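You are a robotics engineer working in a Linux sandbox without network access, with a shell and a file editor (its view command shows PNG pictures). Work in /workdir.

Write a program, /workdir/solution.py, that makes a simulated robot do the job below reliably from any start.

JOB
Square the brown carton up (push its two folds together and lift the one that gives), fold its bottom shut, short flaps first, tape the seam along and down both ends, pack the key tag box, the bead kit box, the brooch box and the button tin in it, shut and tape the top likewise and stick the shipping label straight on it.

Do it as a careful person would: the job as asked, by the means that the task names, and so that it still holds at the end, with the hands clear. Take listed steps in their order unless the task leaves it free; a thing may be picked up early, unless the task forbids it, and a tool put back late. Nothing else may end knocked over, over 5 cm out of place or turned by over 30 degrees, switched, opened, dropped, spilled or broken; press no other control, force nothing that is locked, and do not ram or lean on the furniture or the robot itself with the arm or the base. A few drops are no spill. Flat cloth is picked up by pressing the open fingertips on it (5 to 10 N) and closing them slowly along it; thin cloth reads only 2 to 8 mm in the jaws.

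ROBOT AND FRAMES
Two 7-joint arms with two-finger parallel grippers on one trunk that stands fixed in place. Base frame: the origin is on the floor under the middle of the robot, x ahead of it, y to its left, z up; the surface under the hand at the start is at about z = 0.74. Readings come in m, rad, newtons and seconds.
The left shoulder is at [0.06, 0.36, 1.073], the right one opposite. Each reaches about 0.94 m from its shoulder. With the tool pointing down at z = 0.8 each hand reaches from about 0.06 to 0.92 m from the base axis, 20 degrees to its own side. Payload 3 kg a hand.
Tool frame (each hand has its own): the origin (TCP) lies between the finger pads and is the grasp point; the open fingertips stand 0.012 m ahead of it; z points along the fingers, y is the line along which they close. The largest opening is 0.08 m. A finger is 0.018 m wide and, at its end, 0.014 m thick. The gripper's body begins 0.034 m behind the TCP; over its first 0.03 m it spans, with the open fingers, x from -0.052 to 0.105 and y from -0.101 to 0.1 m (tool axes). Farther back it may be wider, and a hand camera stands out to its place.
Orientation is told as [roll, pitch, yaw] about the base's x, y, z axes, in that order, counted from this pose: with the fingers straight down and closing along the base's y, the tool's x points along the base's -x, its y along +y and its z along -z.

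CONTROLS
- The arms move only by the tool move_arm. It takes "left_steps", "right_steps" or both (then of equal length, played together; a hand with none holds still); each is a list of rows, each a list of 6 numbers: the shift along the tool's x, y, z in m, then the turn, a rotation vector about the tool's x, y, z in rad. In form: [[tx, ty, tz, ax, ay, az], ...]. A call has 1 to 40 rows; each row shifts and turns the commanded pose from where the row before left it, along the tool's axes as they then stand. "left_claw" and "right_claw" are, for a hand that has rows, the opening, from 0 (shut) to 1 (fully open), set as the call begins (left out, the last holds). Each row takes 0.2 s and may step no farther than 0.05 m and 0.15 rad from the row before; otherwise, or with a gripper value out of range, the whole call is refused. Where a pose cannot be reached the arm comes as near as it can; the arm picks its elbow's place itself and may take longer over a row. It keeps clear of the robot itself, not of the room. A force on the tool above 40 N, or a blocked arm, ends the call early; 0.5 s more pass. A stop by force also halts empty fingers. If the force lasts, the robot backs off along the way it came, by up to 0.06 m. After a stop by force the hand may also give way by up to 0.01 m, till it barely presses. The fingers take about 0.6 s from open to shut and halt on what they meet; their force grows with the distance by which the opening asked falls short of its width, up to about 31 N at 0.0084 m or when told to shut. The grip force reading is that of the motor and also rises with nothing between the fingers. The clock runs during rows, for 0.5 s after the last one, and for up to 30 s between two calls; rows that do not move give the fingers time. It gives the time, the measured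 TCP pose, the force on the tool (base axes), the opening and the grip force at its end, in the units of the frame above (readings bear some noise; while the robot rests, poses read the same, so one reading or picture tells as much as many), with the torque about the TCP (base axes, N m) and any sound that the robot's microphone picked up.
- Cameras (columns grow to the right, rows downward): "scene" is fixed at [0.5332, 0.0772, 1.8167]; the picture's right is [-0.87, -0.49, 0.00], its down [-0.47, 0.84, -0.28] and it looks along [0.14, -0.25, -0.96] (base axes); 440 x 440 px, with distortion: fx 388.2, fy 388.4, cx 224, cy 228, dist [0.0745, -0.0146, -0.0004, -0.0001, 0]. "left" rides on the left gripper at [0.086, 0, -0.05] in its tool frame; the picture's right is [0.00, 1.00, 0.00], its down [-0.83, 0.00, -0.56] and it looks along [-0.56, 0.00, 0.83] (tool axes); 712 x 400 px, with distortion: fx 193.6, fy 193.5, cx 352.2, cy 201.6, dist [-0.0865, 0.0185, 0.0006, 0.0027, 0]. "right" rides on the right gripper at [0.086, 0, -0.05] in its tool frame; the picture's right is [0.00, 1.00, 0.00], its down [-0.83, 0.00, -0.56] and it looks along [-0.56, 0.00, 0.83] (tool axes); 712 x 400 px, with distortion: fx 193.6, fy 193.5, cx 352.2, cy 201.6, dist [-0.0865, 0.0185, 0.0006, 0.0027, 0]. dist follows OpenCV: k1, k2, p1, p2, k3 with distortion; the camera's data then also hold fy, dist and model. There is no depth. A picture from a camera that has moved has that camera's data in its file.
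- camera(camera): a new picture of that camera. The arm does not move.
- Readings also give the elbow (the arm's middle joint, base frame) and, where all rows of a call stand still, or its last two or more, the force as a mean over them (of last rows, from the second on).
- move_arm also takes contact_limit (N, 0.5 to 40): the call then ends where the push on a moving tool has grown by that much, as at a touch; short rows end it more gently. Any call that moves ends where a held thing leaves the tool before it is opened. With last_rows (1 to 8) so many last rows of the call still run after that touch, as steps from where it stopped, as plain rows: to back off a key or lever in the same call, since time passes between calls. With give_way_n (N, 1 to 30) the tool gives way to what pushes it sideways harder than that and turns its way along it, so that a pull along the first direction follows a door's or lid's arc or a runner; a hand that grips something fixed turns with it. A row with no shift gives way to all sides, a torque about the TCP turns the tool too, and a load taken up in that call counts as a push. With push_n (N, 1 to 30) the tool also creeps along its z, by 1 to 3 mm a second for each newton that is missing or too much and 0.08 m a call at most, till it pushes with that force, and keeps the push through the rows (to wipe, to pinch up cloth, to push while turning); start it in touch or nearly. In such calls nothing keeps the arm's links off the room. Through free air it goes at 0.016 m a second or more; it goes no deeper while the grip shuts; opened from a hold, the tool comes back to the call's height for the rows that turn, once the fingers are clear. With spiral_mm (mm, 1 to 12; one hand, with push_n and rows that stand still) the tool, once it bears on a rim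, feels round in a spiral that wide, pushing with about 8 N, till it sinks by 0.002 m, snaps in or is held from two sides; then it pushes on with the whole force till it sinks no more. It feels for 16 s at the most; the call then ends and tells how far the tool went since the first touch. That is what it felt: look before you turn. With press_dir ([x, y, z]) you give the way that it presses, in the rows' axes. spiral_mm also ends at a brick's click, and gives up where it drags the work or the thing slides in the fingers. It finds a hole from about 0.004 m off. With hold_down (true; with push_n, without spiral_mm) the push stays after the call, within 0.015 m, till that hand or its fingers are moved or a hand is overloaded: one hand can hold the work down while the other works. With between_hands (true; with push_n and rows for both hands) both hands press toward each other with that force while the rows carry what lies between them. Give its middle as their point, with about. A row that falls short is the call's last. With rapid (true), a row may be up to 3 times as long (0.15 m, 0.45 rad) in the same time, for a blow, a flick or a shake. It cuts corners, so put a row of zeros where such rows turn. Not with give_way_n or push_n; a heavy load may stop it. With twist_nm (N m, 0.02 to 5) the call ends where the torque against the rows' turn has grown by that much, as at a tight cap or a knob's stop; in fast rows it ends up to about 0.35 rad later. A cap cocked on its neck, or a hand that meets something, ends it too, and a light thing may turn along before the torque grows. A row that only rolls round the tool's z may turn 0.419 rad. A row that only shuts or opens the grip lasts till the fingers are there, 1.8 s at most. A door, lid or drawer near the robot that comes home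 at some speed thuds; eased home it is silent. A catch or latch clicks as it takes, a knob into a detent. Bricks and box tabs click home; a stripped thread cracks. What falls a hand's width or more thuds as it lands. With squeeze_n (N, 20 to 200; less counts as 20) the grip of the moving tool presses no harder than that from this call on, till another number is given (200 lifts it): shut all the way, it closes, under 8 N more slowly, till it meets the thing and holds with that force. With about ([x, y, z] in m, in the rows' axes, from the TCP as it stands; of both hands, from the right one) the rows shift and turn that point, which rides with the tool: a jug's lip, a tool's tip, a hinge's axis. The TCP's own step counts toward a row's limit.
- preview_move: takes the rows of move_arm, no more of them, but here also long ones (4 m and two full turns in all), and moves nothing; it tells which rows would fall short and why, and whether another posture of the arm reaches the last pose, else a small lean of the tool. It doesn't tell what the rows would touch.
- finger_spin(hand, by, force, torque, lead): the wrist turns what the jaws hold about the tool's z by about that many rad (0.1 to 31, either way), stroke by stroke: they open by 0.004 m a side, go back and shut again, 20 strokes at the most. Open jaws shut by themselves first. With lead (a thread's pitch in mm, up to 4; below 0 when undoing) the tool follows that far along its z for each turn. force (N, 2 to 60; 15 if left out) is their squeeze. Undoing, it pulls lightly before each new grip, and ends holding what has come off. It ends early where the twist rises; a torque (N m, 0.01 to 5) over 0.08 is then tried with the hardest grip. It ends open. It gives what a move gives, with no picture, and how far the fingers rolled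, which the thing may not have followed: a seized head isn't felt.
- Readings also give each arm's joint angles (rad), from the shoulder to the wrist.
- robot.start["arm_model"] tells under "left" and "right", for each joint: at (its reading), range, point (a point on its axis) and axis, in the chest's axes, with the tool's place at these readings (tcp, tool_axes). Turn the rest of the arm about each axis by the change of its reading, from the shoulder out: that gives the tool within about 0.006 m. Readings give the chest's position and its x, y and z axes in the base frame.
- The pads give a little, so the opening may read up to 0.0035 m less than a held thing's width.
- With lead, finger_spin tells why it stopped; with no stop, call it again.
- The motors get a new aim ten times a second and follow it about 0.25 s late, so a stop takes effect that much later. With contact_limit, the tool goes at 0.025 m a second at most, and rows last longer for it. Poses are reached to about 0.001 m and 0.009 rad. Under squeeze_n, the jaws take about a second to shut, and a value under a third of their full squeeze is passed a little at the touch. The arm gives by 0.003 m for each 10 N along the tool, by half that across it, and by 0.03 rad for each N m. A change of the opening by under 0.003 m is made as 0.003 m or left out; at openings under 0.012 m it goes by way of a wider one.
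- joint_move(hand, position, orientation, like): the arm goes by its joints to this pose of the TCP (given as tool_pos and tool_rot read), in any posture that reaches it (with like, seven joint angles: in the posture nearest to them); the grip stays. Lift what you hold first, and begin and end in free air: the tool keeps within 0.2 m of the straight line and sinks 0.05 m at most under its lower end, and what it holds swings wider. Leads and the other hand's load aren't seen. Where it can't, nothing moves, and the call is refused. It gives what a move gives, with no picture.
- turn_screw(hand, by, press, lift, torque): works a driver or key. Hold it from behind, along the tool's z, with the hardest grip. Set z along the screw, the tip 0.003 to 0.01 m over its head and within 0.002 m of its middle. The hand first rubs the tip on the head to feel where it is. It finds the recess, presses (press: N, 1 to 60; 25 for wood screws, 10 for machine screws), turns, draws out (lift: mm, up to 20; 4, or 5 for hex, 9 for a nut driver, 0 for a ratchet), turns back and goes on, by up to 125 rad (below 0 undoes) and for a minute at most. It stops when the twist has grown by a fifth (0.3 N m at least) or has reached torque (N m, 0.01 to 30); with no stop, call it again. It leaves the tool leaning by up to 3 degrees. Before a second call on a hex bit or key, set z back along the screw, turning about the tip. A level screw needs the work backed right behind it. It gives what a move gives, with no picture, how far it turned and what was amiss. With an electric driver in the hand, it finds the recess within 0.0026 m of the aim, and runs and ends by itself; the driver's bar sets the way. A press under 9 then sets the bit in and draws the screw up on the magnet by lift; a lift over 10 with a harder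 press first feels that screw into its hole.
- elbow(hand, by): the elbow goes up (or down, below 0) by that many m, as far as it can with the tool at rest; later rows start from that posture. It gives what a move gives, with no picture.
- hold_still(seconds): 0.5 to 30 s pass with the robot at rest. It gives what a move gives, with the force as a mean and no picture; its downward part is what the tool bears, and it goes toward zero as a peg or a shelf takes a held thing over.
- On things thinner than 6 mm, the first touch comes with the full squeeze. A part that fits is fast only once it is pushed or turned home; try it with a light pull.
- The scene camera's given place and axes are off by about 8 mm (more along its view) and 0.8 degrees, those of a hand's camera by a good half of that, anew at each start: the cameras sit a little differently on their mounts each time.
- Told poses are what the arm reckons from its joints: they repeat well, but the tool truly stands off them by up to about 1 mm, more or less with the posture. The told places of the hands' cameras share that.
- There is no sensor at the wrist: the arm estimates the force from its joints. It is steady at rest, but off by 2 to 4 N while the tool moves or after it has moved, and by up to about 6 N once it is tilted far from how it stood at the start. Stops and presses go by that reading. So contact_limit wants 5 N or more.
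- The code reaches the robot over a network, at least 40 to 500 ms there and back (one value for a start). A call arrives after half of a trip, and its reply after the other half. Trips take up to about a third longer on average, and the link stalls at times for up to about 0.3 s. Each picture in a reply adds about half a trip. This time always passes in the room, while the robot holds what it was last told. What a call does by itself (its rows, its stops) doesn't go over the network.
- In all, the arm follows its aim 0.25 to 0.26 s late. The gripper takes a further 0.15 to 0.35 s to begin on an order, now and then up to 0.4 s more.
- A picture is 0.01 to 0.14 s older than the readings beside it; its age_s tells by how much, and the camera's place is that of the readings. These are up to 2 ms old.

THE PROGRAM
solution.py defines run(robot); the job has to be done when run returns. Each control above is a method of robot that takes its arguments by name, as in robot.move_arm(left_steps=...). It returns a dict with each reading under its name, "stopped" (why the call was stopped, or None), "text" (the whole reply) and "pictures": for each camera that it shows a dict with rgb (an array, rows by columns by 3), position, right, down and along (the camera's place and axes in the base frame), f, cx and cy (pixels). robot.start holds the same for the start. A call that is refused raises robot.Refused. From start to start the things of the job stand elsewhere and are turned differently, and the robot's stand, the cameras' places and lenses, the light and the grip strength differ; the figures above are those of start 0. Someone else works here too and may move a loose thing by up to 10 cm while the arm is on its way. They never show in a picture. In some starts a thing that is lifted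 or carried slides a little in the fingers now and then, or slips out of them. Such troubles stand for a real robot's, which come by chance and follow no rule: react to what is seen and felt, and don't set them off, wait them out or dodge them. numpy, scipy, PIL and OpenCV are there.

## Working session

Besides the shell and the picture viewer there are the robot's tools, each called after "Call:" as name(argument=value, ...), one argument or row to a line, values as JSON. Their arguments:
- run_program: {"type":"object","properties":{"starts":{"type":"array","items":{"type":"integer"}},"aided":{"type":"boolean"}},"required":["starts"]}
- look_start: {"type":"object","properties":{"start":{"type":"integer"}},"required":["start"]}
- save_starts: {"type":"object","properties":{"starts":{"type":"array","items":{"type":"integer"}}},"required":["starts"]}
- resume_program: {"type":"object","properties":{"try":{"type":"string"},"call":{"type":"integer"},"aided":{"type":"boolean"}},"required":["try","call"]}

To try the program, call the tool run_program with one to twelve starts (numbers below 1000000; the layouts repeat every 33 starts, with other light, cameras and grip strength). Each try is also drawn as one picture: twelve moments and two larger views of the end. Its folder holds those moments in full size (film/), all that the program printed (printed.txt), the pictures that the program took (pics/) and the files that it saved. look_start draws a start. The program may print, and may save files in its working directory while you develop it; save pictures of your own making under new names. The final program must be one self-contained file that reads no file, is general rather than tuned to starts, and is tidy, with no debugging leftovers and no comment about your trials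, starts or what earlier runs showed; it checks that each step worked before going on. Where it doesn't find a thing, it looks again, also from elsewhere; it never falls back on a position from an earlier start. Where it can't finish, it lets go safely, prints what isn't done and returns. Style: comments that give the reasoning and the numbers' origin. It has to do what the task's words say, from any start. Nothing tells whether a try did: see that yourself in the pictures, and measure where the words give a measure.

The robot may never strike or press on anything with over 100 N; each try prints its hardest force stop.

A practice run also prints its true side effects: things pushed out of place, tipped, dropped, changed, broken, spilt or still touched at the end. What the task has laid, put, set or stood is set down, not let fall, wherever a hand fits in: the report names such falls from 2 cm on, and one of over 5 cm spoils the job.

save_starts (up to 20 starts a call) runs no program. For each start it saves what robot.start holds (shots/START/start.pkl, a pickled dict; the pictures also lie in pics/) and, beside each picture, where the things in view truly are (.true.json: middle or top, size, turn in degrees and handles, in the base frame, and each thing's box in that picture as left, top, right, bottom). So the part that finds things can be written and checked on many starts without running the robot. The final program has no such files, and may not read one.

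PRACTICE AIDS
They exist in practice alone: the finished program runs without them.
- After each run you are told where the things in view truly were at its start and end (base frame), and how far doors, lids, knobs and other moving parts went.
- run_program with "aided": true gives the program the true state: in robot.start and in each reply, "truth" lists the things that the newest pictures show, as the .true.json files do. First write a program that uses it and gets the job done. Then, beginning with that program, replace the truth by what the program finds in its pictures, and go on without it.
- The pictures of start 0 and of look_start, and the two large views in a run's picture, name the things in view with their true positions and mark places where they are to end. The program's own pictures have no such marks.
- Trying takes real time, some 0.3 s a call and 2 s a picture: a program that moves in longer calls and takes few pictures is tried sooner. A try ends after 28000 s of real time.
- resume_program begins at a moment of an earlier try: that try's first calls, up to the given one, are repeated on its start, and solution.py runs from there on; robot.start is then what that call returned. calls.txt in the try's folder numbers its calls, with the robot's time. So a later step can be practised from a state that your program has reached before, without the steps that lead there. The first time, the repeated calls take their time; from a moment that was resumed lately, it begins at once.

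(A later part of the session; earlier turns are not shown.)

```bash
cd /workdir; ls; ls dev src; cat src/a_geom.py src/b_arm.py dev/hooks.py mk.sh lg.sh lq.sh last.sh
```

```text
dev
kk.py
kt.py
last.sh
lay.py
lg.sh
lq.sh
mk.sh
old
pics
plans.py
runs
shots
solution.py
src
start0
tab.py
tmp
v.py
dev:
aik.py
cam.py
core.py
e1.py
e10.py
e11.py
e12.py
e13.py
e14.py
e15.py
e16.py
e17.py
e18.py
e19.py
e2.py
e20.py
e21.py
e22.py
e23.py
e24.py
e25.py
e26.py
e3.py
e4.py
e5.py
e6.py
e7.py
e8.py
e9.py
hooks.py
kin.py
lib0.py
plan.py
x1.py
x2.py
x3.py
x4.py

src:
a_geom.py
b_arm.py
import cv2
import numpy as np
from scipy import ndimage, optimize
from scipy.spatial.transform import Rotation

# ---------------------------------------------------------------- geometry
# Poses are 4 x 4 matrices, lengths are in metres and angles in degrees unless said otherwise.

UP = np.array([0., 0., 1.])
TABLE = 0.74


class Trouble(Exception):
    """A step did not work and cannot be made good."""


def vec(*values):
    return np.array(values, float)


def unit(v):
    return np.asarray(v, float) / np.linalg.norm(v)


def sind(angle):
    return np.sin(np.radians(angle))


def cosd(angle):
    return np.cos(np.radians(angle))


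def heading(v):
    return np.degrees(np.arctan2(v[1], v[0]))


def wrap(angle, period=360):
    return (angle + period / 2) % period - period / 2


def turn(axis, angle):
    return Rotation.from_rotvec(unit(axis) * np.radians(angle)).as_matrix()


def pose(place=(0, 0, 0), rotation=np.eye(3)):
    T = np.eye(4)
    T[:3, :3], T[:3, 3] = rotation, place
    return T


def level(x, y, z, yaw):
    return pose((x, y, z), turn(UP, yaw))


def inv(T):
    return pose(-T[:3, :3].T @ T[:3, 3], T[:3, :3].T)


def at(T, points):
    return np.asarray(points, float) @ T[:3, :3].T + T[:3, 3]


def shifted(T, offset):
    return pose(T[:3, 3] + offset, T[:3, :3])


def raised(T, height):
    return shifted(T, UP * height)


def backed(T, distance):
    """The tool pose T drawn back along its fingers."""
    return T @ pose((0, 0, -distance))


def axes(z, x):
    """The rotation with that z axis whose x axis lies as near to x as it can."""
    z = unit(z)
    x = unit(np.asarray(x, float) - np.dot(x, z) * z)
    return np.column_stack([x, np.cross(z, x), z])


def placed(point, rotation, local):
    """The pose with that rotation which brings its own point `local` to `point`."""
    return pose(np.asarray(point, float) - rotation @ np.asarray(local, float), rotation)


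def about(point, axis, angle):
    return placed(point, turn(axis, angle), point)


def angle_between(A, B):
    return np.degrees(np.arccos(np.clip((np.trace(A[:3, :3].T @ B[:3, :3]) - 1) / 2, -1, 1)))


def distance(A, B):
    return np.linalg.norm(A[:3, 3] - B[:3, 3])


def blend(A, B, share):
    spin = Rotation.from_matrix(A[:3, :3].T @ B[:3, :3]).as_rotvec()
    return pose(A[:3, 3] + share * (B[:3, 3] - A[:3, 3]),
                A[:3, :3] @ Rotation.from_rotvec(spin * share).as_matrix())


def pieces(A, B, step, spin):
    return max(1, int(np.ceil(max(distance(A, B) / step, angle_between(A, B) / spin) - 1e-3)))


def densify(path, step=0.02, spin=4):
    dense = [path[0]]
    for A, B in zip(path, path[1:]):
        n = pieces(A, B, step, spin)
        dense += [blend(A, B, (i + 1) / n) for i in range(n)]
    return dense


def sweep(first, last, step):
    """Values from first to last, both included, no farther apart than step."""
    return np.linspace(first, last, max(1, int(np.ceil(abs(last - first) / step - 1e-6))) + 1)


# ---------------------------------------------------------------- the arms
# The rows of move_arm are followed by the least joint motion, so where the joints end up depends on
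# the posture that a path is begun in. Paths are therefore rehearsed on this model of the arm (link
# lengths and ranges as in robot.start["arm_model"], the ranges less 0.035 rad that the arm keeps off).

HANDS = ('left', 'right')
DOWN = np.diag([-1., 1., -1.])          # the tool's axes at orientation [0, 0, 0]
JOINT_LOW = vec(-2.862, -1.728, -2.862, 0.105, -2.862, -0.576, -3.648)
JOINT_HIGH = vec(2.862, 1.728, 2.862, 3.037, 2.862, 3.124, 2.077)
SHOULDER = {'left': vec(0.06, 0.36, 1.073), 'right': vec(0.06, -0.36, 1.073)}
MIRROR = {'left': vec(-1, 1, -1, 1, -1, 1, -1), 'right': np.ones(7)}
LINKS = np.array([(0, 0, 0), (0, 0, 0), (0, 0, 0.316), (0.0825, 0, 0), (-0.0825, 0, 0.384), (0, 0, 0),
                  (-0.088, 0, 0.107)])
FLANGE = 0.1                            # from the last joint to the TCP
SAFE_HEIGHT = 1.1                       # a hand is clear of all that stands on the table from here up


def spins(k, angles):
    """Rotations about the coordinate axis k by an array of angles in rad."""
    i, j = (k + 1) % 3, (k + 2) % 3
    R = np.zeros(np.shape(angles) + (3, 3))
    R[..., k, k] = 1
    R[..., i, i] = R[..., j, j] = np.cos(angles)
    R[..., j, i] = np.sin(angles)
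    R[..., i, j] = -np.sin(angles)
    return R


def chain(hand, Q):
    """For postures Q (n x 7): the tool's axes and place, and each joint's place and axis."""
    R, p = np.eye(3)[None], np.tile(SHOULDER[hand], (len(Q), 1))
    places, directions = [], []
    for i in range(7):
        k = 1 if i % 2 else 2
        p = p + R @ LINKS[i]
        R = R @ spins(k, Q[:, i] * MIRROR[hand][i])
        places.append(p)
        directions.append(R[:, :, k] * MIRROR[hand][i])
    return R, p + R[:, :, 2] * FLANGE, np.stack(places, 1), np.stack(directions, 1)


def postures(hand, T, samples=48):
    """Postures that reach T: the last joint is sampled and the other six follow in closed form."""
    q7 = np.tile(np.linspace(JOINT_LOW[6], JOINT_HIGH[6], samples), 2)
    branch = np.repeat([1., -1.], samples)
    R6 = T[:3, :3] @ spins(2, -q7 * MIRROR[hand][6])
    reach = SHOULDER[hand] - T[:3, 3] + R6 @ (LINKS[6] + UP * FLANGE)
    upper, fore = LINKS[2] + LINKS[3], LINKS[4]
    a, b = np.linalg.norm(upper), np.linalg.norm(fore)
    with np.errstate(invalid='ignore'):
        q4 = (np.pi - np.arccos((a * a + b * b - (reach * reach).sum(1)) / (2 * a * b))
              + np.arctan2(upper[0], upper[2]) + np.arctan2(-fore[0], fore[2]))
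        v4 = spins(1, -q4) @ -upper - fore
        v6 = np.einsum('nji,nj->ni', R6, reach)
        q6 = np.arctan2(-v6[:, 0], v6[:, 2]) + branch * np.arccos(v4[:, 2] / np.hypot(v6[:, 0], v6[:, 2]))
    q6 = wrap(q6 - 1.3, 2 * np.pi) + 1.3
    u = np.einsum('nij,nj->ni', spins(1, q6), v6)
    q5 = wrap(np.arctan2(v4[:, 1], v4[:, 0]) - np.arctan2(u[:, 1], u[:, 0]), 2 * np.pi)
    S = R6 @ spins(1, -q6) @ spins(2, -q5) @ spins(1, -q4)
    Q = np.vstack([np.c_[np.arctan2(s * S[:, 1, 2], s * S[:, 0, 2]), s * np.arccos(np.clip(S[:, 2, 2], -1, 1)),
                         np.arctan2(s * S[:, 2, 1], -s * S[:, 2, 0]), q4, q5, q6, q7 * MIRROR[hand][6]]
                   for s in (1, -1)]) * MIRROR[hand]
    return Q[np.isfinite(Q).all(1)]


def freedom(Q, places):
    """What is left of each range, in rad, and of the room round elbow and wrist (0.2 m count as 1 rad)."""
    left = np.minimum(Q - JOINT_LOW, JOINT_HIGH - Q)
    left[:, 3] = np.minimum(left[:, 3], Q[:, 3] - 0.6)      # the arm is straight at 0.47 rad
    elbow, wrist = places[:, 3], places[:, 4]
    return np.c_[left, 5 * (np.hypot(elbow[:, 0], elbow[:, 1]) - 0.2), 5 * (elbow[:, 2] - 0.88),
                 5 * (wrist[:, 2] - 0.82), 5 * (np.hypot(wrist[:, 0], wrist[:, 1]) - 0.25)]


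def follow(hand, Q, path):
    """Yields postures, joint places and freedoms along the path as the arm would go it from each of Q."""
    Q = np.array(Q, float).reshape(-1, 7)
    for T in densify(path):
        before = Q
        for _ in range(2):
            R, p, places, directions = chain(hand, Q)
            D = T[:3, :3] @ R.transpose(0, 2, 1)
            error = np.c_[T[:3, 3] - p, 0.15 * (D[:, 2, 1] - D[:, 1, 2]), 0.15 * (D[:, 0, 2] - D[:, 2, 0]),
                          0.15 * (D[:, 1, 0] - D[:, 0, 1])]
            J = np.concatenate([np.cross(directions, p[:, None] - places), 0.3 * directions], 2)
            Q = Q + (J @ np.linalg.solve(J.transpose(0, 2, 1) @ J + 2.5e-5 * np.eye(6), error[..., None]))[..., 0]
        # Near a singular posture the joints race or the tool falls behind; both count as lost freedom.
        yield Q, places, np.c_[freedom(Q, places), 2 * (0.5 - np.abs(Q - before).max(1)),
                               1 - 250 * np.linalg.norm(error, axis=1)]


def rehearse(hand, Q, path):
    """The least freedom along the path for each starting posture; below 0 the path is not followed."""
    return np.min([free.min(1) for _, _, free in follow(hand, Q, path)], 0)


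def best_posture(hand, path):
    """The posture to begin the path in, with its least freedom."""
    Q = postures(hand, path[0])
    Q = Q[freedom(Q, chain(hand, Q)[2]).min(1) > -0.1]
    if not len(Q):
        return None, -9.
    least = rehearse(hand, Q, path)
    return Q[least.argmax()], least.max()


class Arms:
    """Moves the hands along paths of absolute poses and keeps the newest readings."""

    def __init__(self, robot):
        self.robot, self.now = robot, robot.start
        self.aim = {hand: self.measured(hand) for hand in HANDS}

    def measured(self, hand):
        tilt = Rotation.from_euler('xyz', self.now[hand + '_tool_rot']).as_matrix()
        return pose(self.now[hand + '_tool_pos'], tilt @ DOWN)

    def force(self, hand):
        return np.array(self.now[hand + '_contact_force'])

    def width(self, hand):
        return self.now[hand + '_width']

    def joints(self, hand):
        return np.array(self.now[hand + '_joint angles'])

    def move(self, paths, step=0.04, spin=7, opening=None, dwell=0, **options):
        """Takes each hand of `paths` through its poses, in step with the other, in rows of at most `step`
        and `spin`. Returns whether a touch that was asked for ended the move."""
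        paths = {hand: [path] if isinstance(path, np.ndarray) else path for hand, path in paths.items()}
        dense = {hand: [self.aim[hand]] for hand in paths}
        for goals in zip(*paths.values()):
            n = max(pieces(dense[hand][-1], goal, step, spin) for hand, goal in zip(paths, goals))
            for hand, goal in zip(paths, goals):
                begin = dense[hand][-1]
                dense[hand] += [blend(begin, goal, (i + 1) / n) for i in range(n)]
        dense = {hand: path + [path[-1]] * dwell for hand, path in dense.items()}
        claws = {hand + '_claw': float(np.clip(gap / 0.08, 0, 1)) for hand, gap in (opening or {}).items()}
        for first in range(0, len(next(iter(dense.values()))) - 1, 40):
            part = {hand: path[first:first + 41] for hand, path in dense.items()}
            steps = {hand + '_steps': [self.row(A, B) for A, B in zip(path, path[1:])] for hand, path in part.items()}
            self.now = self.robot.move_arm(**steps, **claws, **options)
            claws = {}
            stopped = self.now['stopped']
            for hand, path in part.items():
                # The arm gives 0.3 mm a newton; what lies beyond twice that was not reached.
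                slack = 0.006 + np.linalg.norm(self.force(hand)) / 1500
                if distance(self.measured(hand), path[-1]) > slack or angle_between(self.measured(hand), path[-1]) > 4:
                    stopped = stopped or 'the %s hand fell short' % hand
            for hand, path in part.items():
                self.aim[hand] = self.measured(hand) if stopped else path[-1]
            if stopped and 'contact_limit' in options and self.now['stopped']:
                return True
            if stopped:
                raise Trouble(stopped)
        return False

    @staticmethod
    def row(A, B):
        D = inv(A) @ B
        return [float(v) for v in (*D[:3, 3], *Rotation.from_matrix(D[:3, :3]).as_rotvec())]

    def grip(self, opening, **options):
        self.move({hand: self.aim[hand] for hand in opening}, opening=opening, **options)

    def swing(self, hand, T, posture):
        """Goes to T in the given posture, by the joints."""
        orientation = Rotation.from_matrix(T[:3, :3] @ DOWN).as_euler('xyz')
        self.now = self.robot.joint_move(hand=hand, position=T[:3, 3].tolist(), orientation=orientation.tolist(),
                                         like=posture.tolist())
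        self.aim[hand] = T
        if self.now['stopped'] or distance(self.measured(hand), T) > 0.01:
            self.aim[hand] = self.measured(hand)
            raise Trouble(self.now['stopped'] or 'the %s hand fell short' % hand)

    @staticmethod
    def overhead(hand, T):
        """The pose from which T is come down on: at a safe height, and no farther out than is easily reached."""
        wrist = at(T, (0, 0, -0.2)) + UP * max(0., SAFE_HEIGHT - T[2, 3])
        out = (wrist - SHOULDER[hand]) * (1, 1, 0)
        excess = max(0., np.linalg.norm(out) - np.sqrt(max(0.68 ** 2 - (wrist[2] - SHOULDER[hand][2]) ** 2, 0.1)))
        return shifted(T, wrist - at(T, (0, 0, -0.2)) - excess * unit(out))

    def prepare(self, hand, path):
        """Brings a free hand over the beginning of a path, in a posture that can go all of it."""
        way = [self.overhead(hand, self.aim[hand]), self.overhead(hand, path[0])]
        direct = rehearse(hand, self.joints(hand), [self.aim[hand]] + way + path)[0]
        posture, best = (None, direct) if direct > 0.45 else best_posture(hand, way[1:] + path)
        if direct > best - 0.15:
            self.move({hand: way})
        else:
            self.move({hand: way[0]})
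            self.swing(hand, way[1], posture)


import pickle, json, time
LOG=open('log.txt','a')
def fmt(x):
    if isinstance(x,np.ndarray): return '['+' '.join(('%.4f'%v).rstrip('0').rstrip('.') for v in x.ravel())+']'
    if isinstance(x,float): return '%.4g'%x
    return str(x)
def log(*a):
    print(*[fmt(x) for x in a],file=LOG); LOG.flush()
class Proxy:
    """logs each call"""
    def __init__(s,robot,base=0):
        s.r=robot; s.start=robot.start; s.Refused=robot.Refused; s.n=base; s.truth={}; s.fresh=[]; s.note(robot.start); s.quiet=False
    def note(s,r):
        if r.get('truth') is not None:
            s.fresh=[t['name'].replace('brown carton ','') for t in r['truth']]
            for n,t in zip(s.fresh,r['truth']): s.truth[n]=t
    def __getattr__(s,name):
        def f(**kw):
            try: r=getattr(s.r,name)(**kw)
            except s.Refused as e:
                log('  REFUSED',name,str(e)[:200]); s.n+=1; raise
            s.n+=1
            if name=='camera': s.note(r); return r
            if name=='preview_move': return r
            hs=[h for h in HANDS if h+'_steps' in kw or kw.get('hand')==h]
            out='#%d t%.0f %s'%(s.n,r['time_s'],'' if name=='move_arm' else name)
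            for h in hs:
                out+=' %s %s F%s w%.4f'%(h[0].upper(),fmt(np.round(r[h+'_tool_pos'],3)),fmt(np.round(r[h+'_contact_force'],1)),r[h+'_width'])
                if name=='joint_move': out+=' q'+fmt(np.round(r[h+'_joint angles'],2))
            extra=[l for l in r['text'].split('\n') if l and not l.startswith(('time_s','left','right','chest','stops so far'))]
            log(out,('>> '+' | '.join(extra)[:200]) if extra else '')
            return r
        return f
    def tell(s,c='scene',tag=''):
        s.camera(camera=c); T=s.truth; out=[]
        for n in s.fresh:
            if 'now' in T[n]: out.append('%s=%.0f'%(''.join(w[0] for w in n.split()),T[n]['now']))
        out.sort()
        for n in ('brown carton','red tape gun'):
            if n in s.fresh: out.append('%s %s yaw %s tilt %s'%(n.split()[-1],T[n]['centre'],T[n]['yaw'],T[n]['tilt']))
        log('  TRUTH#%d'%s.n,tag,' '.join(out))
#!/bin/bash
# mk.sh files... : builds solution.py from src and the given dev files
cd /workdir; cat src/*.py dev/hooks.py "$@" > solution.py; python3 -c "import ast;ast.parse(open('solution.py').read())"
#!/bin/bash
# lg.sh [start] [grep pattern] [width]
N=$(ls /workdir/runs | sort | tail -1 | cut -d_ -f1)
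for R in /workdir/runs/${N}_start${1:-*}; do echo "== $R"; grep -E "${2:-.}" $R/log.txt | cut -c1-${3:-190}; done; date
#!/bin/bash
/workdir/lg.sh "$@" | sed -E 's/[a-z][tb]f=-?0 //g; s/ gun \[.*//; s/ w0.0(400|800)//g; s/ yaw/ y/; s/carton/C/; s/, /,/g'
#!/bin/bash
R=$(ls -dt /workdir/runs/* | head -1); echo $R
```

```bash
cd /workdir; cat dev/x2.py dev/x3.py kk.py
```

```text
LEN,WID,HGT,FLAP,CARD=0.22,0.15,0.101,0.075,0.0035
def both(P): return {h:[p[h] for p in P] for h in HANDS}
def fold_hands(C,theta,alpha,xa,press,lap=0.0035,tl=0,tr=0,deep=0):
    B=vec(xa+0.222*cosd(alpha),0,CARD)
    A=B+vec(-0.222*cosd(alpha),0,0.222*sind(alpha)); w=vec(cosd(theta-alpha),0,sind(theta-alpha)); K=B+0.15*w
    pa=A+vec(press-CARD*sind(theta),0,0); pc=K+vec(-press+CARD*sind(theta),0,CARD*sind(tr)*0.6)-deep*w
    Rl=axes((sind(tl),0,-cosd(tl)),(-1,0,0)); Rr=axes((sind(tr),0,-cosd(tr)),(1,0,0))
    pa=pa+vec(0,0,0.018*sind(tl)-0.0035+0.0002*tl/5)
    return {'left':C@placed(pa,Rl,(-0.009,0,0.012)),'right':C@placed(pc,Rr,(-0.009,0,0.012-lap))}
def run(robot):
    r=Proxy(robot); b=Arms(r)
    t=r.truth['brown carton']; C=level(*t['centre'][:2],TABLE,t['yaw'])
    def xa(theta): return -0.111+0.075*(1-cosd(min(theta,90)))
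    def st(theta,press=0.003,alpha=0,deep=0):
        return fold_hands(C,theta,alpha,xa(theta),press,np.interp(theta,(40,70),(0.0035,0.009)),np.clip(theta-50,0,34),np.interp(theta,(35,75),(0,44)),deep)
    flat=lambda p:st(0,p)
    pre={h:raised(T,0.08) for h,T in flat(-0.012).items()}
    main=[st(a) for a in range(20,136,5)]
    b.prepare('left',[pre['left'],flat(0)['left']]+both(main[:13])['left'])
    b.prepare('right',[pre['right'],flat(0)['right']]+both(main)['right'])
    b.move(pre,opening={'left':0.04,'right':0.04})
    b.move(flat(-0.012),step=0.012)
    b.move(flat(0.007),step=0.004)
    def lifted(p):
        H=flat(p); H['left']=shifted(H['left'],UP*0.04+C[:3,0]*0.002); return H
    b.move(lifted(0.007),step=0.006); r.tell()
    b.move(lifted(0.018),step=0.003); r.tell()
    def press(a): return max(0.004,0.018-0.075*(1-cosd(a))*1.1)
    b.move(both([st(14,press(14),10),st(18,press(18),5),st(22,press(22),0)]),step=0.006); r.tell()
    for seg in ((26,30,35),(40,45,50),(55,60,65),(70,75,80)):
        b.move(both([st(a,press(a)) for a in seg]),step=0.01,spin=3); r.tell()
    b.move({'right':st(82,0.002,deep=0.004)['right']},step=0.003); r.tell()
    b.move({'right':st(82,0.002,deep=0.008)['right']},step=0.003); r.tell()
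    L=b.aim['left']
    b.move({'left':[shifted(L,-C[:3,0]*0.02+UP*0.01),shifted(L,-C[:3,0]*0.13+UP*0.2)]},step=0.02); r.tell()
    for seg,d in (((86,90,95),0.008),((100,105,110),0.007),((115,120,125),0.005),((130,),0.004),((135,),0.004),((138,),0.004),((141,),0.004)):
        b.move({'right':[st(a,0.002,deep=d)['right'] for a in seg]},step=0.008); r.tell()
    b.move({'right':[st(a,0.0,deep=0.003)['right'] for a in range(130,99,-5)]},step=0.012); r.tell()
    b.move({'right':[st(a,0.0,deep=0.002)['right'] for a in range(95,79,-5)]},step=0.012); r.tell()
    b.move({'right':shifted(b.aim['right'],C[:3,0]*0.03+UP*0.06)},step=0.01); r.tell()
def run(robot):
    r=Proxy(robot); b=Arms(r)
    ex=vec(cosd(-93),sind(-93),0)
    b.aim['right']=raised(b.aim['right'],-0.0035)
    T=b.aim['right']
    for a in (83,85,87,89,91,93,96,100,105,110,115,120,125,130,135,138):
        T2=shifted(T,ex*0.15*(cosd(a)-cosd(82))+UP*0.15*(sind(a)-sind(82)))
        b.move({'right':T2},step=0.004); r.tell('scene')
import os,glob; os.chdir('/workdir/tmp')
for f in sorted(glob.glob('/workdir/src/[ab]_*.py')): exec(open(f).read())
np.set_printoptions(precision=2,suppress=True,linewidth=170)
LEN,WID,HGT,FLAP,CARD=0.22,0.15,0.101,0.075,0.0035
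TOP=HGT/2+CARD; END=LEN/2+CARD; ROLLER=vec(0.141,-0.050,0); RR=0.012
def gun_pose(B,x,z,lean,G,y=0.0):
    a=vec(sind(lean),0,-cosd(lean)); s=vec(cosd(lean),0,sind(lean))
    return B@placed(vec(x,y,z),np.column_stack([a,s,np.cross(a,s)]),ROLLER)@G
def grasp(t,cam,a=-0.042): return pose((a,-0.0165,0),axes((sind(t),0,-cosd(t)),(cam,0,0)))
def show(h,q,path,every=4):
    tr=list(follow(h,q,path))
    for Q,P,F in tr[::every]+tr[-1:]: print(Q[0],'E',P[0,3],'W',P[0,4],'%.2f@%d'%(F.min(),F.argmin()+1))
def tape_paths(B,G,l0=-58,l1=-12,l2=40,l3=75,lc=26):
    g=lambda x,z,l:gun_pose(B,x,z,l,G)
    p1=[g(END+RR+0.03,TOP+0.05,l0),g(END+RR+0.02,TOP-0.045,l0),g(END+RR,TOP-0.045,l0),g(END+RR,TOP,l0)]+[g(END+RR*cosd(a),TOP+RR*sind(a),l0+(l1-l0)*a/90) for a in (30,60,90)]
    p2=[g(END,TOP+RR,l1),g(0,TOP+RR,(l1+l2)/2),g(-END,TOP+RR,l2)]
    p3=[g(-END,TOP+RR,l2)]+[g(-END-RR*sind(a),TOP+RR*cosd(a),l2+(l3-l2)*a/90) for a in (30,60,90)]+[g(-END-RR,TOP-0.045,l3),g(-END-RR,TOP-0.045,50),g(-END-RR,TOP-0.045,lc),g(-END-RR-0.03,TOP,lc)]
    return p1,p2,p3
```

```bash
cd /workdir; cat dev/core.py dev/cam.py; cat lay.py kt.py v.py; cat dev/e18.py dev/e25.py
```

```text
import numpy as np, cv2, pickle, json
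from scipy.spatial.transform import Rotation as Rot
from PIL import Image
HANDS=('left','right')
R0=np.diag([-1.,1.,-1.])
UP=np.array([0.,0.,1.])
TABLE=0.74
def vec(*v): return np.array(v,float)
def unit(v): return np.asarray(v,float)/np.linalg.norm(v)
def turn(axis,deg): return Rot.from_rotvec(unit(axis)*np.radians(deg)).as_matrix()
def Rx(a): return turn((1,0,0),a)
def Ry(a): return turn((0,1,0),a)
def Rz(a): return turn((0,0,1),a)
def sind(a): return np.sin(np.radians(a))
def cosd(a): return np.cos(np.radians(a))
def pose(p=(0,0,0),R=np.eye(3)):
    T=np.eye(4); T[:3,:3]=R; T[:3,3]=p; return T
def inv(T): return pose(-T[:3,:3].T@T[:3,3],T[:3,:3].T)
def at(T,p): return np.asarray(p,float)@T[:3,:3].T+T[:3,3]
def shifted(T,d): return pose(T[:3,3]+d,T[:3,:3])
def axes(z,x):
    z=unit(z); x=unit(np.asarray(x,float)-np.dot(x,z)*z); return np.column_stack([x,np.cross(z,x),z])
def tip_pose(point,R,tip): return pose(np.asarray(point)-R@np.asarray(tip,float),R)
def about(point,axis,deg):
    R=turn(axis,deg); return pose(point-R@point,R)
def angle_between(A,B): return np.degrees(Rot.from_matrix(A[:3,:3].T@B[:3,:3]).magnitude())
def blend(A,B,s):
    rv=Rot.from_matrix(A[:3,:3].T@B[:3,:3]).as_rotvec()
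    return pose(A[:3,3]+s*(B[:3,3]-A[:3,3]),A[:3,:3]@Rot.from_rotvec(rv*s).as_matrix())
LOG=open('log.txt','w')
def log(*a):
    print(*[np.round(x,4).tolist() if isinstance(x,(np.ndarray,float)) else x for x in a],file=LOG); LOG.flush()
class Arms:
    def __init__(s,robot):
        s.robot=robot; s.now=robot.start; s.aim={h:s.measured(h) for h in HANDS}; s.calls=0; s.truth={}; s.strict=True
        s.note(robot.start)
    def note(s,r):
        for t in r.get('truth') or []: s.truth[t['name'].replace('brown carton ','')]=t
    def measured(s,h):
        return pose(s.now[h+'_tool_pos'],Rot.from_euler('xyz',s.now[h+'_tool_rot']).as_matrix()@R0)
    def force(s,h): return np.array(s.now[h+'_contact_force'])
    def width(s,h): return s.now[h+'_width']
    def joints(s,h): return np.array(s.now[h+'_joint angles'])
    def move(s,left=None,right=None,step=0.035,spin=6.5,claw={},dwell=0,**kw):
        paths={h:([p] if isinstance(p,np.ndarray) else list(p)) for h,p in zip(HANDS,(left,right)) if p is not None}
        dense={h:[s.aim[h]] for h in paths}
        for k in range(len(next(iter(paths.values())))):
            n=1
            for h in paths:
                A,B=dense[h][-1],paths[h][k]
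                n=max(n,int(np.ceil(np.linalg.norm(A[:3,3]-B[:3,3])/step-1e-6)),int(np.ceil(angle_between(A,B)/spin-1e-6)))
            for h in paths:
                A=dense[h][-1]; dense[h]+=[blend(A,paths[h][k],(i+1)/n) for i in range(n)]
        for h in dense: dense[h]+=[dense[h][-1]]*dwell
        N=len(next(iter(dense.values())))-1
        for i in range(0,N,40):
            args=dict(kw)
            for h,d in dense.items():
                rows=[]
                for A,B in zip(d[i:i+40],d[i+1:i+41]):
                    D=inv(A)@B; rows.append([float(x) for x in (*D[:3,3],*Rot.from_matrix(D[:3,:3]).as_rotvec())])
                args[h+'_steps']=rows
                if h in claw and i==0: args[h+'_claw']=float(np.clip(claw[h]/0.08,0,1))
            s.now=s.robot.move_arm(**args); s.calls+=1
            for h,d in dense.items():
                M=s.measured(h); E=d[min(i+40,N)]
                off=np.linalg.norm(M[:3,3]-E[:3,3])>0.006+np.linalg.norm(s.force(h))/1500 or angle_between(M,E)>3.5
                if off and not s.now['stopped']:
                    s.now['stopped']='short'; log('   !! SHORT',h,s.joints(h),M[:3,3],E[:3,3],angle_between(M,E))
                    if s.strict: raise RuntimeError('short')
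                s.aim[h]=M if s.now['stopped'] else E
            if s.now['stopped']: break
        extra=[l for l in s.now['text'].split('\n') if not l.startswith(('time_s','left','right','chest','stops so far'))]
        for h in dense:
            M=s.measured(h)
            log('#%d t%.0f'%(s.calls,s.now['time_s']),h[0].upper(),M[:3,3],'err',np.round((M[:3,3]-dense[h][-1][:3,3])*1000,1),'%.1f'%angle_between(M,dense[h][-1]),'F',s.force(h),'T',s.now[h+'_torque'],'w',s.width(h),s.now[h+'_gripper_force'])
        if extra: log('   >>',' | '.join(extra)[:300])
        if s.strict and s.now['stopped'] and 'contact_limit' not in kw: raise RuntimeError('stopped')
        return s.now['stopped']
    def jump(s,h,T,like=None):
        kw={} if like is None else {'like':[float(x) for x in like]}
        s.now=s.robot.joint_move(hand=h,position=[float(x) for x in T[:3,3]],orientation=[float(x) for x in Rot.from_matrix(T[:3,:3]@R0).as_euler('xyz')],**kw); s.calls+=1
        s.aim[h]=T; M=s.measured(h)
        log('#%d t%.0f jump'%(s.calls,s.now['time_s']),h,M[:3,3],'err',np.round((M[:3,3]-T[:3,3])*1000,1),'%.1f'%angle_between(M,T),s.joints(h),s.now['stopped'])
    def grip(s,h,w,**kw): return s.move(**{h:s.aim[h]},claw={h:w},**kw)
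    def wait(s,t): s.now=s.robot.hold_still(seconds=t); s.calls+=1
    def look(s,c):
        r=s.robot.camera(camera=c); s.calls+=1; s.note(r); s.fresh=[t['name'].replace('brown carton ','') for t in r.get('truth') or []]
        return r['pictures'][c]
    def tell(s,c='scene',tag=''):
        s.look(c); T=s.truth
        out=[]
        for n in s.fresh:
            t=T[n]
            if 'now' in t: out.append('%s=%.0f'%(''.join(w[:2] for w in n.split()[:2]),t['now']))
        for n in ('brown carton','red tape gun'):
            if n in s.fresh: out.append('%s %s yaw %s tilt %s'%(n,T[n]['centre'],T[n]['yaw'],T[n]['tilt']))
        log('  TRUTH#%d'%s.calls,tag,' '.join(sorted(out)))
LEN,WID,HGT,FLAP,CARD=0.22,0.15,0.101,0.075,0.0035
def side_hand(B,s,along,tilt,gap,z=0.0,cam=1):
    # s=+1: hand on the box's +y wall
    zt=vec(0,-s*cosd(tilt),-sind(tilt)); xt=cam*vec(0,-s*sind(tilt),cosd(tilt))
    e=1 if tilt>0 else -1
    return B@tip_pose(vec(along,s*(WID/2+CARD+gap),z+0.009*e),axes(zt,xt),(0.009*e*cam,0,0.012))
def flap_grip(B,s,th,splay=0,along=0,back=0):
    d=vec(0,s*sind(splay),cosd(splay))
    hinge=vec(s*WID/2*cosd(th)+along,s*(WID/2*sind(th)+CARD/2),HGT/2)
    return B@pose(hinge+(0.055+back)*d,axes(-d,(-1,0,0)))
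def pairs(P): return dict(left=[p[0] for p in P],right=[p[1] for p in P])
def true_box(b):
    """upright box frame (x along long walls, away from the robot) and shear angle, from the truth"""
    T=b.truth; f=np.array(T['brown carton']['centre']); k=np.array(T['back wall']['centre'])
    u=np.array(T['back wall']['pivot'])-k; u[2]=0; u=unit(u)*np.sign(u[0])
    v=np.cross(UP,u); d=f-k
    if d@v<0: d=-d
    c=(f+k)/2
    return pose(c,np.column_stack([u,v,UP])),np.degrees(np.arctan2(d@v-CARD,d@u))

def wall_hands(B,th,gap,u=0.05,tilt=22,z=0.0):
    d=vec(cosd(th),sind(th)-1,0)*WID/2
    return side_hand(B@pose(d),1,u,tilt,gap,z),side_hand(B@pose(-d),-1,-u,tilt,gap,z)
def short_push(B,e,phi,r=0.045,lean=15,y=0.0):
    """right hand, shut, closing along x, camera to +y; pushes the short flap at the end e*x to phi"""
    d=vec(-e*sind(phi),0,cosd(phi)); n=vec(e*cosd(phi),0,sind(phi))
    p=vec(e*LEN/2,y,HGT/2-CARD)+r*d+n*CARD/2
    R=axes(vec(0,sind(lean),-cosd(lean)),(0,1,0))
    side=e*0.014*np.clip((90-phi)/5,-1,1)
    return B@tip_pose(p+vec(side,0,0),R,(-0.009,0,0.012))
def long_push(B,s,phi,r=0.04,tilt=40,x=0.0):
    d=vec(0,-s*sind(phi),cosd(phi)); n=vec(0,s*cosd(phi),sind(phi))
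    p=vec(x,s*WID/2,HGT/2)+r*d+n*CARD
    R=axes(vec(0,-s*cosd(tilt),-sind(tilt)),(0,0,1))
    return B@tip_pose(p,R,(0.009*np.clip((tilt-phi)/5,-1,1),0,0.012))
def edge_push(B,e,phi,press=0.004,lean=20,y=0.008):
    """fingertip on the top edge of the short flap"""
    d=vec(-e*sind(phi),0,cosd(phi)); n=vec(e*cosd(phi),0,sind(phi))
    p=vec(e*(LEN/2+CARD/2),y,HGT/2-CARD)+(FLAP+0.001-press)*d+n*CARD/2*min(1,phi/10)
    R=axes(vec(0,sind(lean),-cosd(lean)),(0,1,0))
    return B@tip_pose(p,R,(-0.009,0,0.012))
def fix_posture(b,h):
    q=b.joints(h)
    if abs(q[0])>1.6 or abs(q[2])>1.6:
        q[0]-=np.pi*np.sign(q[0]); q[2]-=np.pi*np.sign(q[2]); q[1]=-q[1]
        b.jump(h,b.aim[h],like=q)
GUN_GRIP=pose((-0.05,-0.0165,0),axes((sind(23),0,-cosd(23)),(-1,0,0))); ROLLER=vec(0.141,-0.050,0); RR=0.012
def gun_at(B,x,z,lean,y=0.0):
    """hand pose for the roller's axis at (x, z) of the box frame"""
    a=vec(sind(lean),0,-cosd(lean)); s=vec(cosd(lean),0,sind(lean))
    return B@tip_pose(vec(x,y,z),np.column_stack([a,s,np.cross(a,s)]),ROLLER)@GUN_GRIP
TOP=HGT/2+CARD; END=LEN/2+CARD
def hold_both(B,x,z,lean=40,yaw=-20):
    R=Rz(yaw)@axes(vec(sind(lean),0,-cosd(lean)),(0,0,1))
    return B@tip_pose(vec(x,0,TOP+z),R,(-0.009,0,0.012))
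def hold_side(B,x,z,y=0.058,tilt=35):
    return B@tip_pose(vec(x,y,TOP+z),axes(vec(0,-cosd(tilt),-sind(tilt)),(0,0,1)),(-0.009,0,0.012))
CAM=pose((0.086,0,-0.05),np.column_stack([(0,1,0),(-0.829,0,-0.559),(-0.559,0,0.829)]))
def eye(place,target,top):
    """hand pose with the camera at place, looking at target; top: where the tool's +x side leans"""
    z=unit(np.asarray(target)-place); d=-unit(np.asarray(top,float)-np.dot(top,z)*z)
    return pose(place,np.column_stack([np.cross(d,z),d,z]))@inv(CAM)
class View:
    def __init__(s,pic):
        s.rgb=np.asarray(pic['rgb']); s.p=np.array(pic['position'],float)
        u,_,v=np.linalg.svd(np.array([pic['right'],pic['down'],pic['along']],float)); s.R=u@v
        s.K=np.array([[pic['f'],0,pic['cx']],[0,pic.get('fy',pic['f']),pic['cy']],[0,0,1.]])
        s.dist=np.array(pic.get('dist',np.zeros(5)),float)
    def project(s,P):
        q=(np.asarray(P,float)-s.p)@s.R.T
        z=np.where(q[...,2]>1e-3,q[...,2],np.nan)
        x,y=q[...,0]/z,q[...,1]/z; r2=x*x+y*y; k1,k2,p1,p2,k3=s.dist
        g=1+r2*(k1+r2*(k2+r2*k3))
        u=x*g+2*p1*x*y+p2*(r2+2*x*x); v=y*g+p1*(r2+2*y*y)+2*p2*x*y
        return np.stack([s.K[0,0]*u+s.K[0,2],s.K[1,1]*v+s.K[1,2]],-1)
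    def rays(s,px):
        px=np.asarray(px,float).reshape(-1,1,2)
        n=cv2.undistortPointsIter(px,s.K,s.dist,None,None,(cv2.TERM_CRITERIA_COUNT,30,0)).reshape(-1,2)
        return np.c_[n,np.ones(len(n))]@s.R
    def on_level(s,px,z):
        d=s.rays(px); return s.p+d*((z-s.p[2])/d[:,2])[:,None]
    def plan(s,T,xr,yr,res):
        X,Y=np.meshgrid(np.arange(xr[0],xr[1],res),np.arange(yr[0],yr[1],res))
        uv=np.nan_to_num(s.project(at(T,np.stack([X,Y,0*X],-1))),nan=-9).astype(np.float32)
        return cv2.remap(s.rgb,uv[...,0],uv[...,1],cv2.INTER_LINEAR)
import json,pickle,sys,numpy as np,cv2
def truth(i):
    T={}
    for c in ('scene','left','right'):
        for t in json.load(open(f'/workdir/shots/{i}/pics/000_{c}.true.json'))['things']: T[t['name'].replace('brown carton ','')]=t
    return T
def carton(T):
    if 'brown carton' in T: t=T['brown carton']; return np.array(t['centre'][:2]),t['yaw']
    t=T['inside']; y=t['yaw']; a=np.radians(y); return np.array(t['top'][:2])+0.045*np.array([-np.sin(a),np.cos(a)]),y
def rect(c,yaw,x0,x1,y0,y1):
    a=np.radians(yaw); R=np.array([[np.cos(a),-np.sin(a)],[np.sin(a),np.cos(a)]])
    return np.array([(x0,y0),(x1,y0),(x1,y1),(x0,y1)])@R.T+np.array(c[:2])
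if __name__=='__main__':
    exec(open('/workdir/kt.py').read())
    ims=[]; res=0.0046
    for i in range(33):
        T=truth(i)
        v=loadview(f'shots/{i}/pics/000_scene.png')
        im=v.plan(pose((0,0,TABLE),Rz(-90)),(-0.42,0.78),(0.3,1.15),res)[::-1].copy(); H=im.shape[0]
        px=lambda P:np.c_[(-P[:,1]+0.42)/res,H-1-(P[:,0]-0.3)/res].round().astype(np.int32)
        c,y=carton(T); cv2.polylines(im,[px(rect(c,y,-0.111,0.261,-0.1255,0.1255))],1,(255,160,0),1)
        for n in ('key tag box','bead kit box','brooch box','button tin','label feeder'):
            if n in T:
                t=T[n]; s=t['size']; cv2.polylines(im,[px(rect(t['centre'],t['yaw'],-s[0]/2,s[0]/2,-s[1]/2,s[1]/2))],1,(255,255,255) if 'feed' in n else (0,255,0),1)
        if 'red tape gun' in T:
            t=T['red tape gun']; cv2.polylines(im,[px(rect(t['centre'],t['yaw'],-0.153,-0.02,-0.03,-0.004)),px(rect(t['centre'],t['yaw'],-0.02,0.153,-0.062,0.062))],1,(255,0,0),1)
        else: print('no gun',i)
        for x in (0.4,0.6,0.8,1.0): im[int(H-1-(x-0.3)/res),::4]=255
        for y in (-0.6,-0.4,-0.2,0,0.2): im[::4,int((-y+0.42)/res)]=255 if y else (255,255,0)
        cv2.putText(im,str(i),(3,16),0,0.6,(255,0,0),2); ims.append(im)
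    ims+=[ims[0]*0]*3
    save('a.png',np.vstack([np.hstack(ims[i:i+6]) for i in range(0,36,6)]))
import os; os.chdir('/workdir/tmp')
exec(open('/workdir/dev/core.py').read()); exec(open('/workdir/dev/kin.py').read())
S=pickle.load(open('/workdir/shots/1/start.pkl','rb'))
CH={h:Chain(S['arm_model'][h]) for h in HANDS}
np.set_printoptions(precision=3,suppress=True,linewidth=160)
def track(h,path,q=None,show=1,name=''):
    c=CH[h]; q=c.q0 if q is None else q
    T=c.fk(q)[0]; worst=0; mm=9
    for k,B in enumerate(path):
        n=max(1,int(max(np.linalg.norm(B[:3,3]-T[:3,3])/0.04,angle_between(T,B)/10)))
        for i in range(n):
            q,e=c.ik(blend(T,B,(i+1)/n),q,iters=14)
            worst=max(worst,e); mm=min(mm,c.margin(q).min())
        q,e=c.ik(B,q,iters=30); T=B
        if show:
            M,P,Ax=c.fk(q); print(name,h,k,q,'err %.3f'%e,'margin %.2f j%d'%(c.margin(q).min(),c.margin(q).argmin()+1),'elbow',P[3],'wrist',P[4])
    return q,worst,mm
exec(open('/workdir/dev/cam.py').read())
def loadview(f):
    f=f if f.startswith('/') else '/workdir/'+f
    d=json.load(open(f.replace('.png','.json'))); d['rgb']=np.array(Image.open(f).convert('RGB')); return View(d)
def grid(im,xr,yr,res,st=0.02,flip=True):
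    im=im.copy()
    if flip: im=np.ascontiguousarray(im[::-1])
    H=im.shape[0]; o=im.copy()
    for x in np.arange(np.ceil(xr[0]/st)*st,xr[1],st):
        u=int(round((x-xr[0])/res)); cv2.line(o,(u,0),(u,H),(255,255,255),1); cv2.putText(im,'%d'%round(x*1000),(u+2,10),0,0.33,(255,255,0),1)
    for y in np.arange(np.ceil(yr[0]/st)*st,yr[1],st):
        v=int(round((y-yr[0])/res)); v=H-1-v if flip else v; cv2.line(o,(0,v),(im.shape[1],v),(255,255,255),1); cv2.putText(im,'%d'%round(y*1000),(2,v-2),0,0.33,(255,255,0),1)
    return cv2.addWeighted(im,0.8,o,0.2,0)
def save(name,im): Image.fromarray(im).save('/workdir/tmp/'+name)
def best(h,T,n=12,seed=0):
    c=CH[h]; rng=np.random.default_rng(seed); out=[]
    for i in range(n):
        q0=c.q0 if i==0 else np.clip(c.q0+rng.normal(0,0.9,7),c.lo,c.hi)
        q,e=c.ik(T,q0,iters=70)
        if e<1e-3: out.append((c.margin(q).min(),q))
    out.sort(key=lambda x:-x[0]); return out
import sys, numpy as np
from PIL import Image, ImageDraw
# usage: v.py out cols scale file[:x0,y0,x1,y1][:r180] ...
out,cols,scale=sys.argv[1],int(sys.argv[2]),float(sys.argv[3])
ims=[]
for f in sys.argv[4:]:
    p=f.split(':'); im=Image.open(p[0]).convert('RGB')
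    for q in p[1:]:
        if q[0]=='r': im=im.rotate(int(q[1:]),expand=True)
        else: im=im.crop(tuple(map(int,q.split(','))))
    im=im.resize((int(im.width*scale),int(im.height*scale)),Image.LANCZOS)
    ImageDraw.Draw(im).text((3,3),p[0].split('/')[-1],fill='yellow')
    ims.append(im)
w=max(i.width for i in ims);h=max(i.height for i in ims)
o=Image.new('RGB',(w*cols,h*((len(ims)+cols-1)//cols)))
for k,i in enumerate(ims): o.paste(i,(w*(k%cols),h*(k//cols)))
o.save(out)
def run(robot):
    b=Arms(robot); b.tell()
    B,th=true_box(b); log(B[:3,3],B[:3,0],th)
    def lp(a,s): return long_push(B,s,a,r=0.045,tilt=np.interp(a,(40,65),(60,40)))
    for seg in (range(45,81,5),(85,90),(95,),(100,)):
        b.move(**pairs([[lp(a,s) for s in (1,-1)] for a in seg]),step=0.012); b.tell()
    b.move(**pairs([[lp(a,s) for s in (1,-1)] for a in range(90,39,-10)]),step=0.012)
    b.move(left=shifted(b.aim['left'],vec(0,0.05,0.1)),right=shifted(b.aim['right'],vec(0,-0.05,0.1)),step=0.015); b.tell()
    b.tell('right')
def run(robot):
    b=Arms(robot); b.strict=False
    B=pose((0.6215,-0.1535,0.866))
    b.move(right=gun_at(B,-END-RR-0.005,TOP-0.036,52),step=0.005)
    for l in (46,42,38,34,30,26,22,18):
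        b.move(right=gun_at(B,-END-RR+0.001,TOP-0.036,l),spin=1.5); log('lean',l)
    b.tell('left')
    b.move(right=gun_at(B,-END-0.05,TOP-0.036,l),spin=2,step=0.003); b.tell('left')
```

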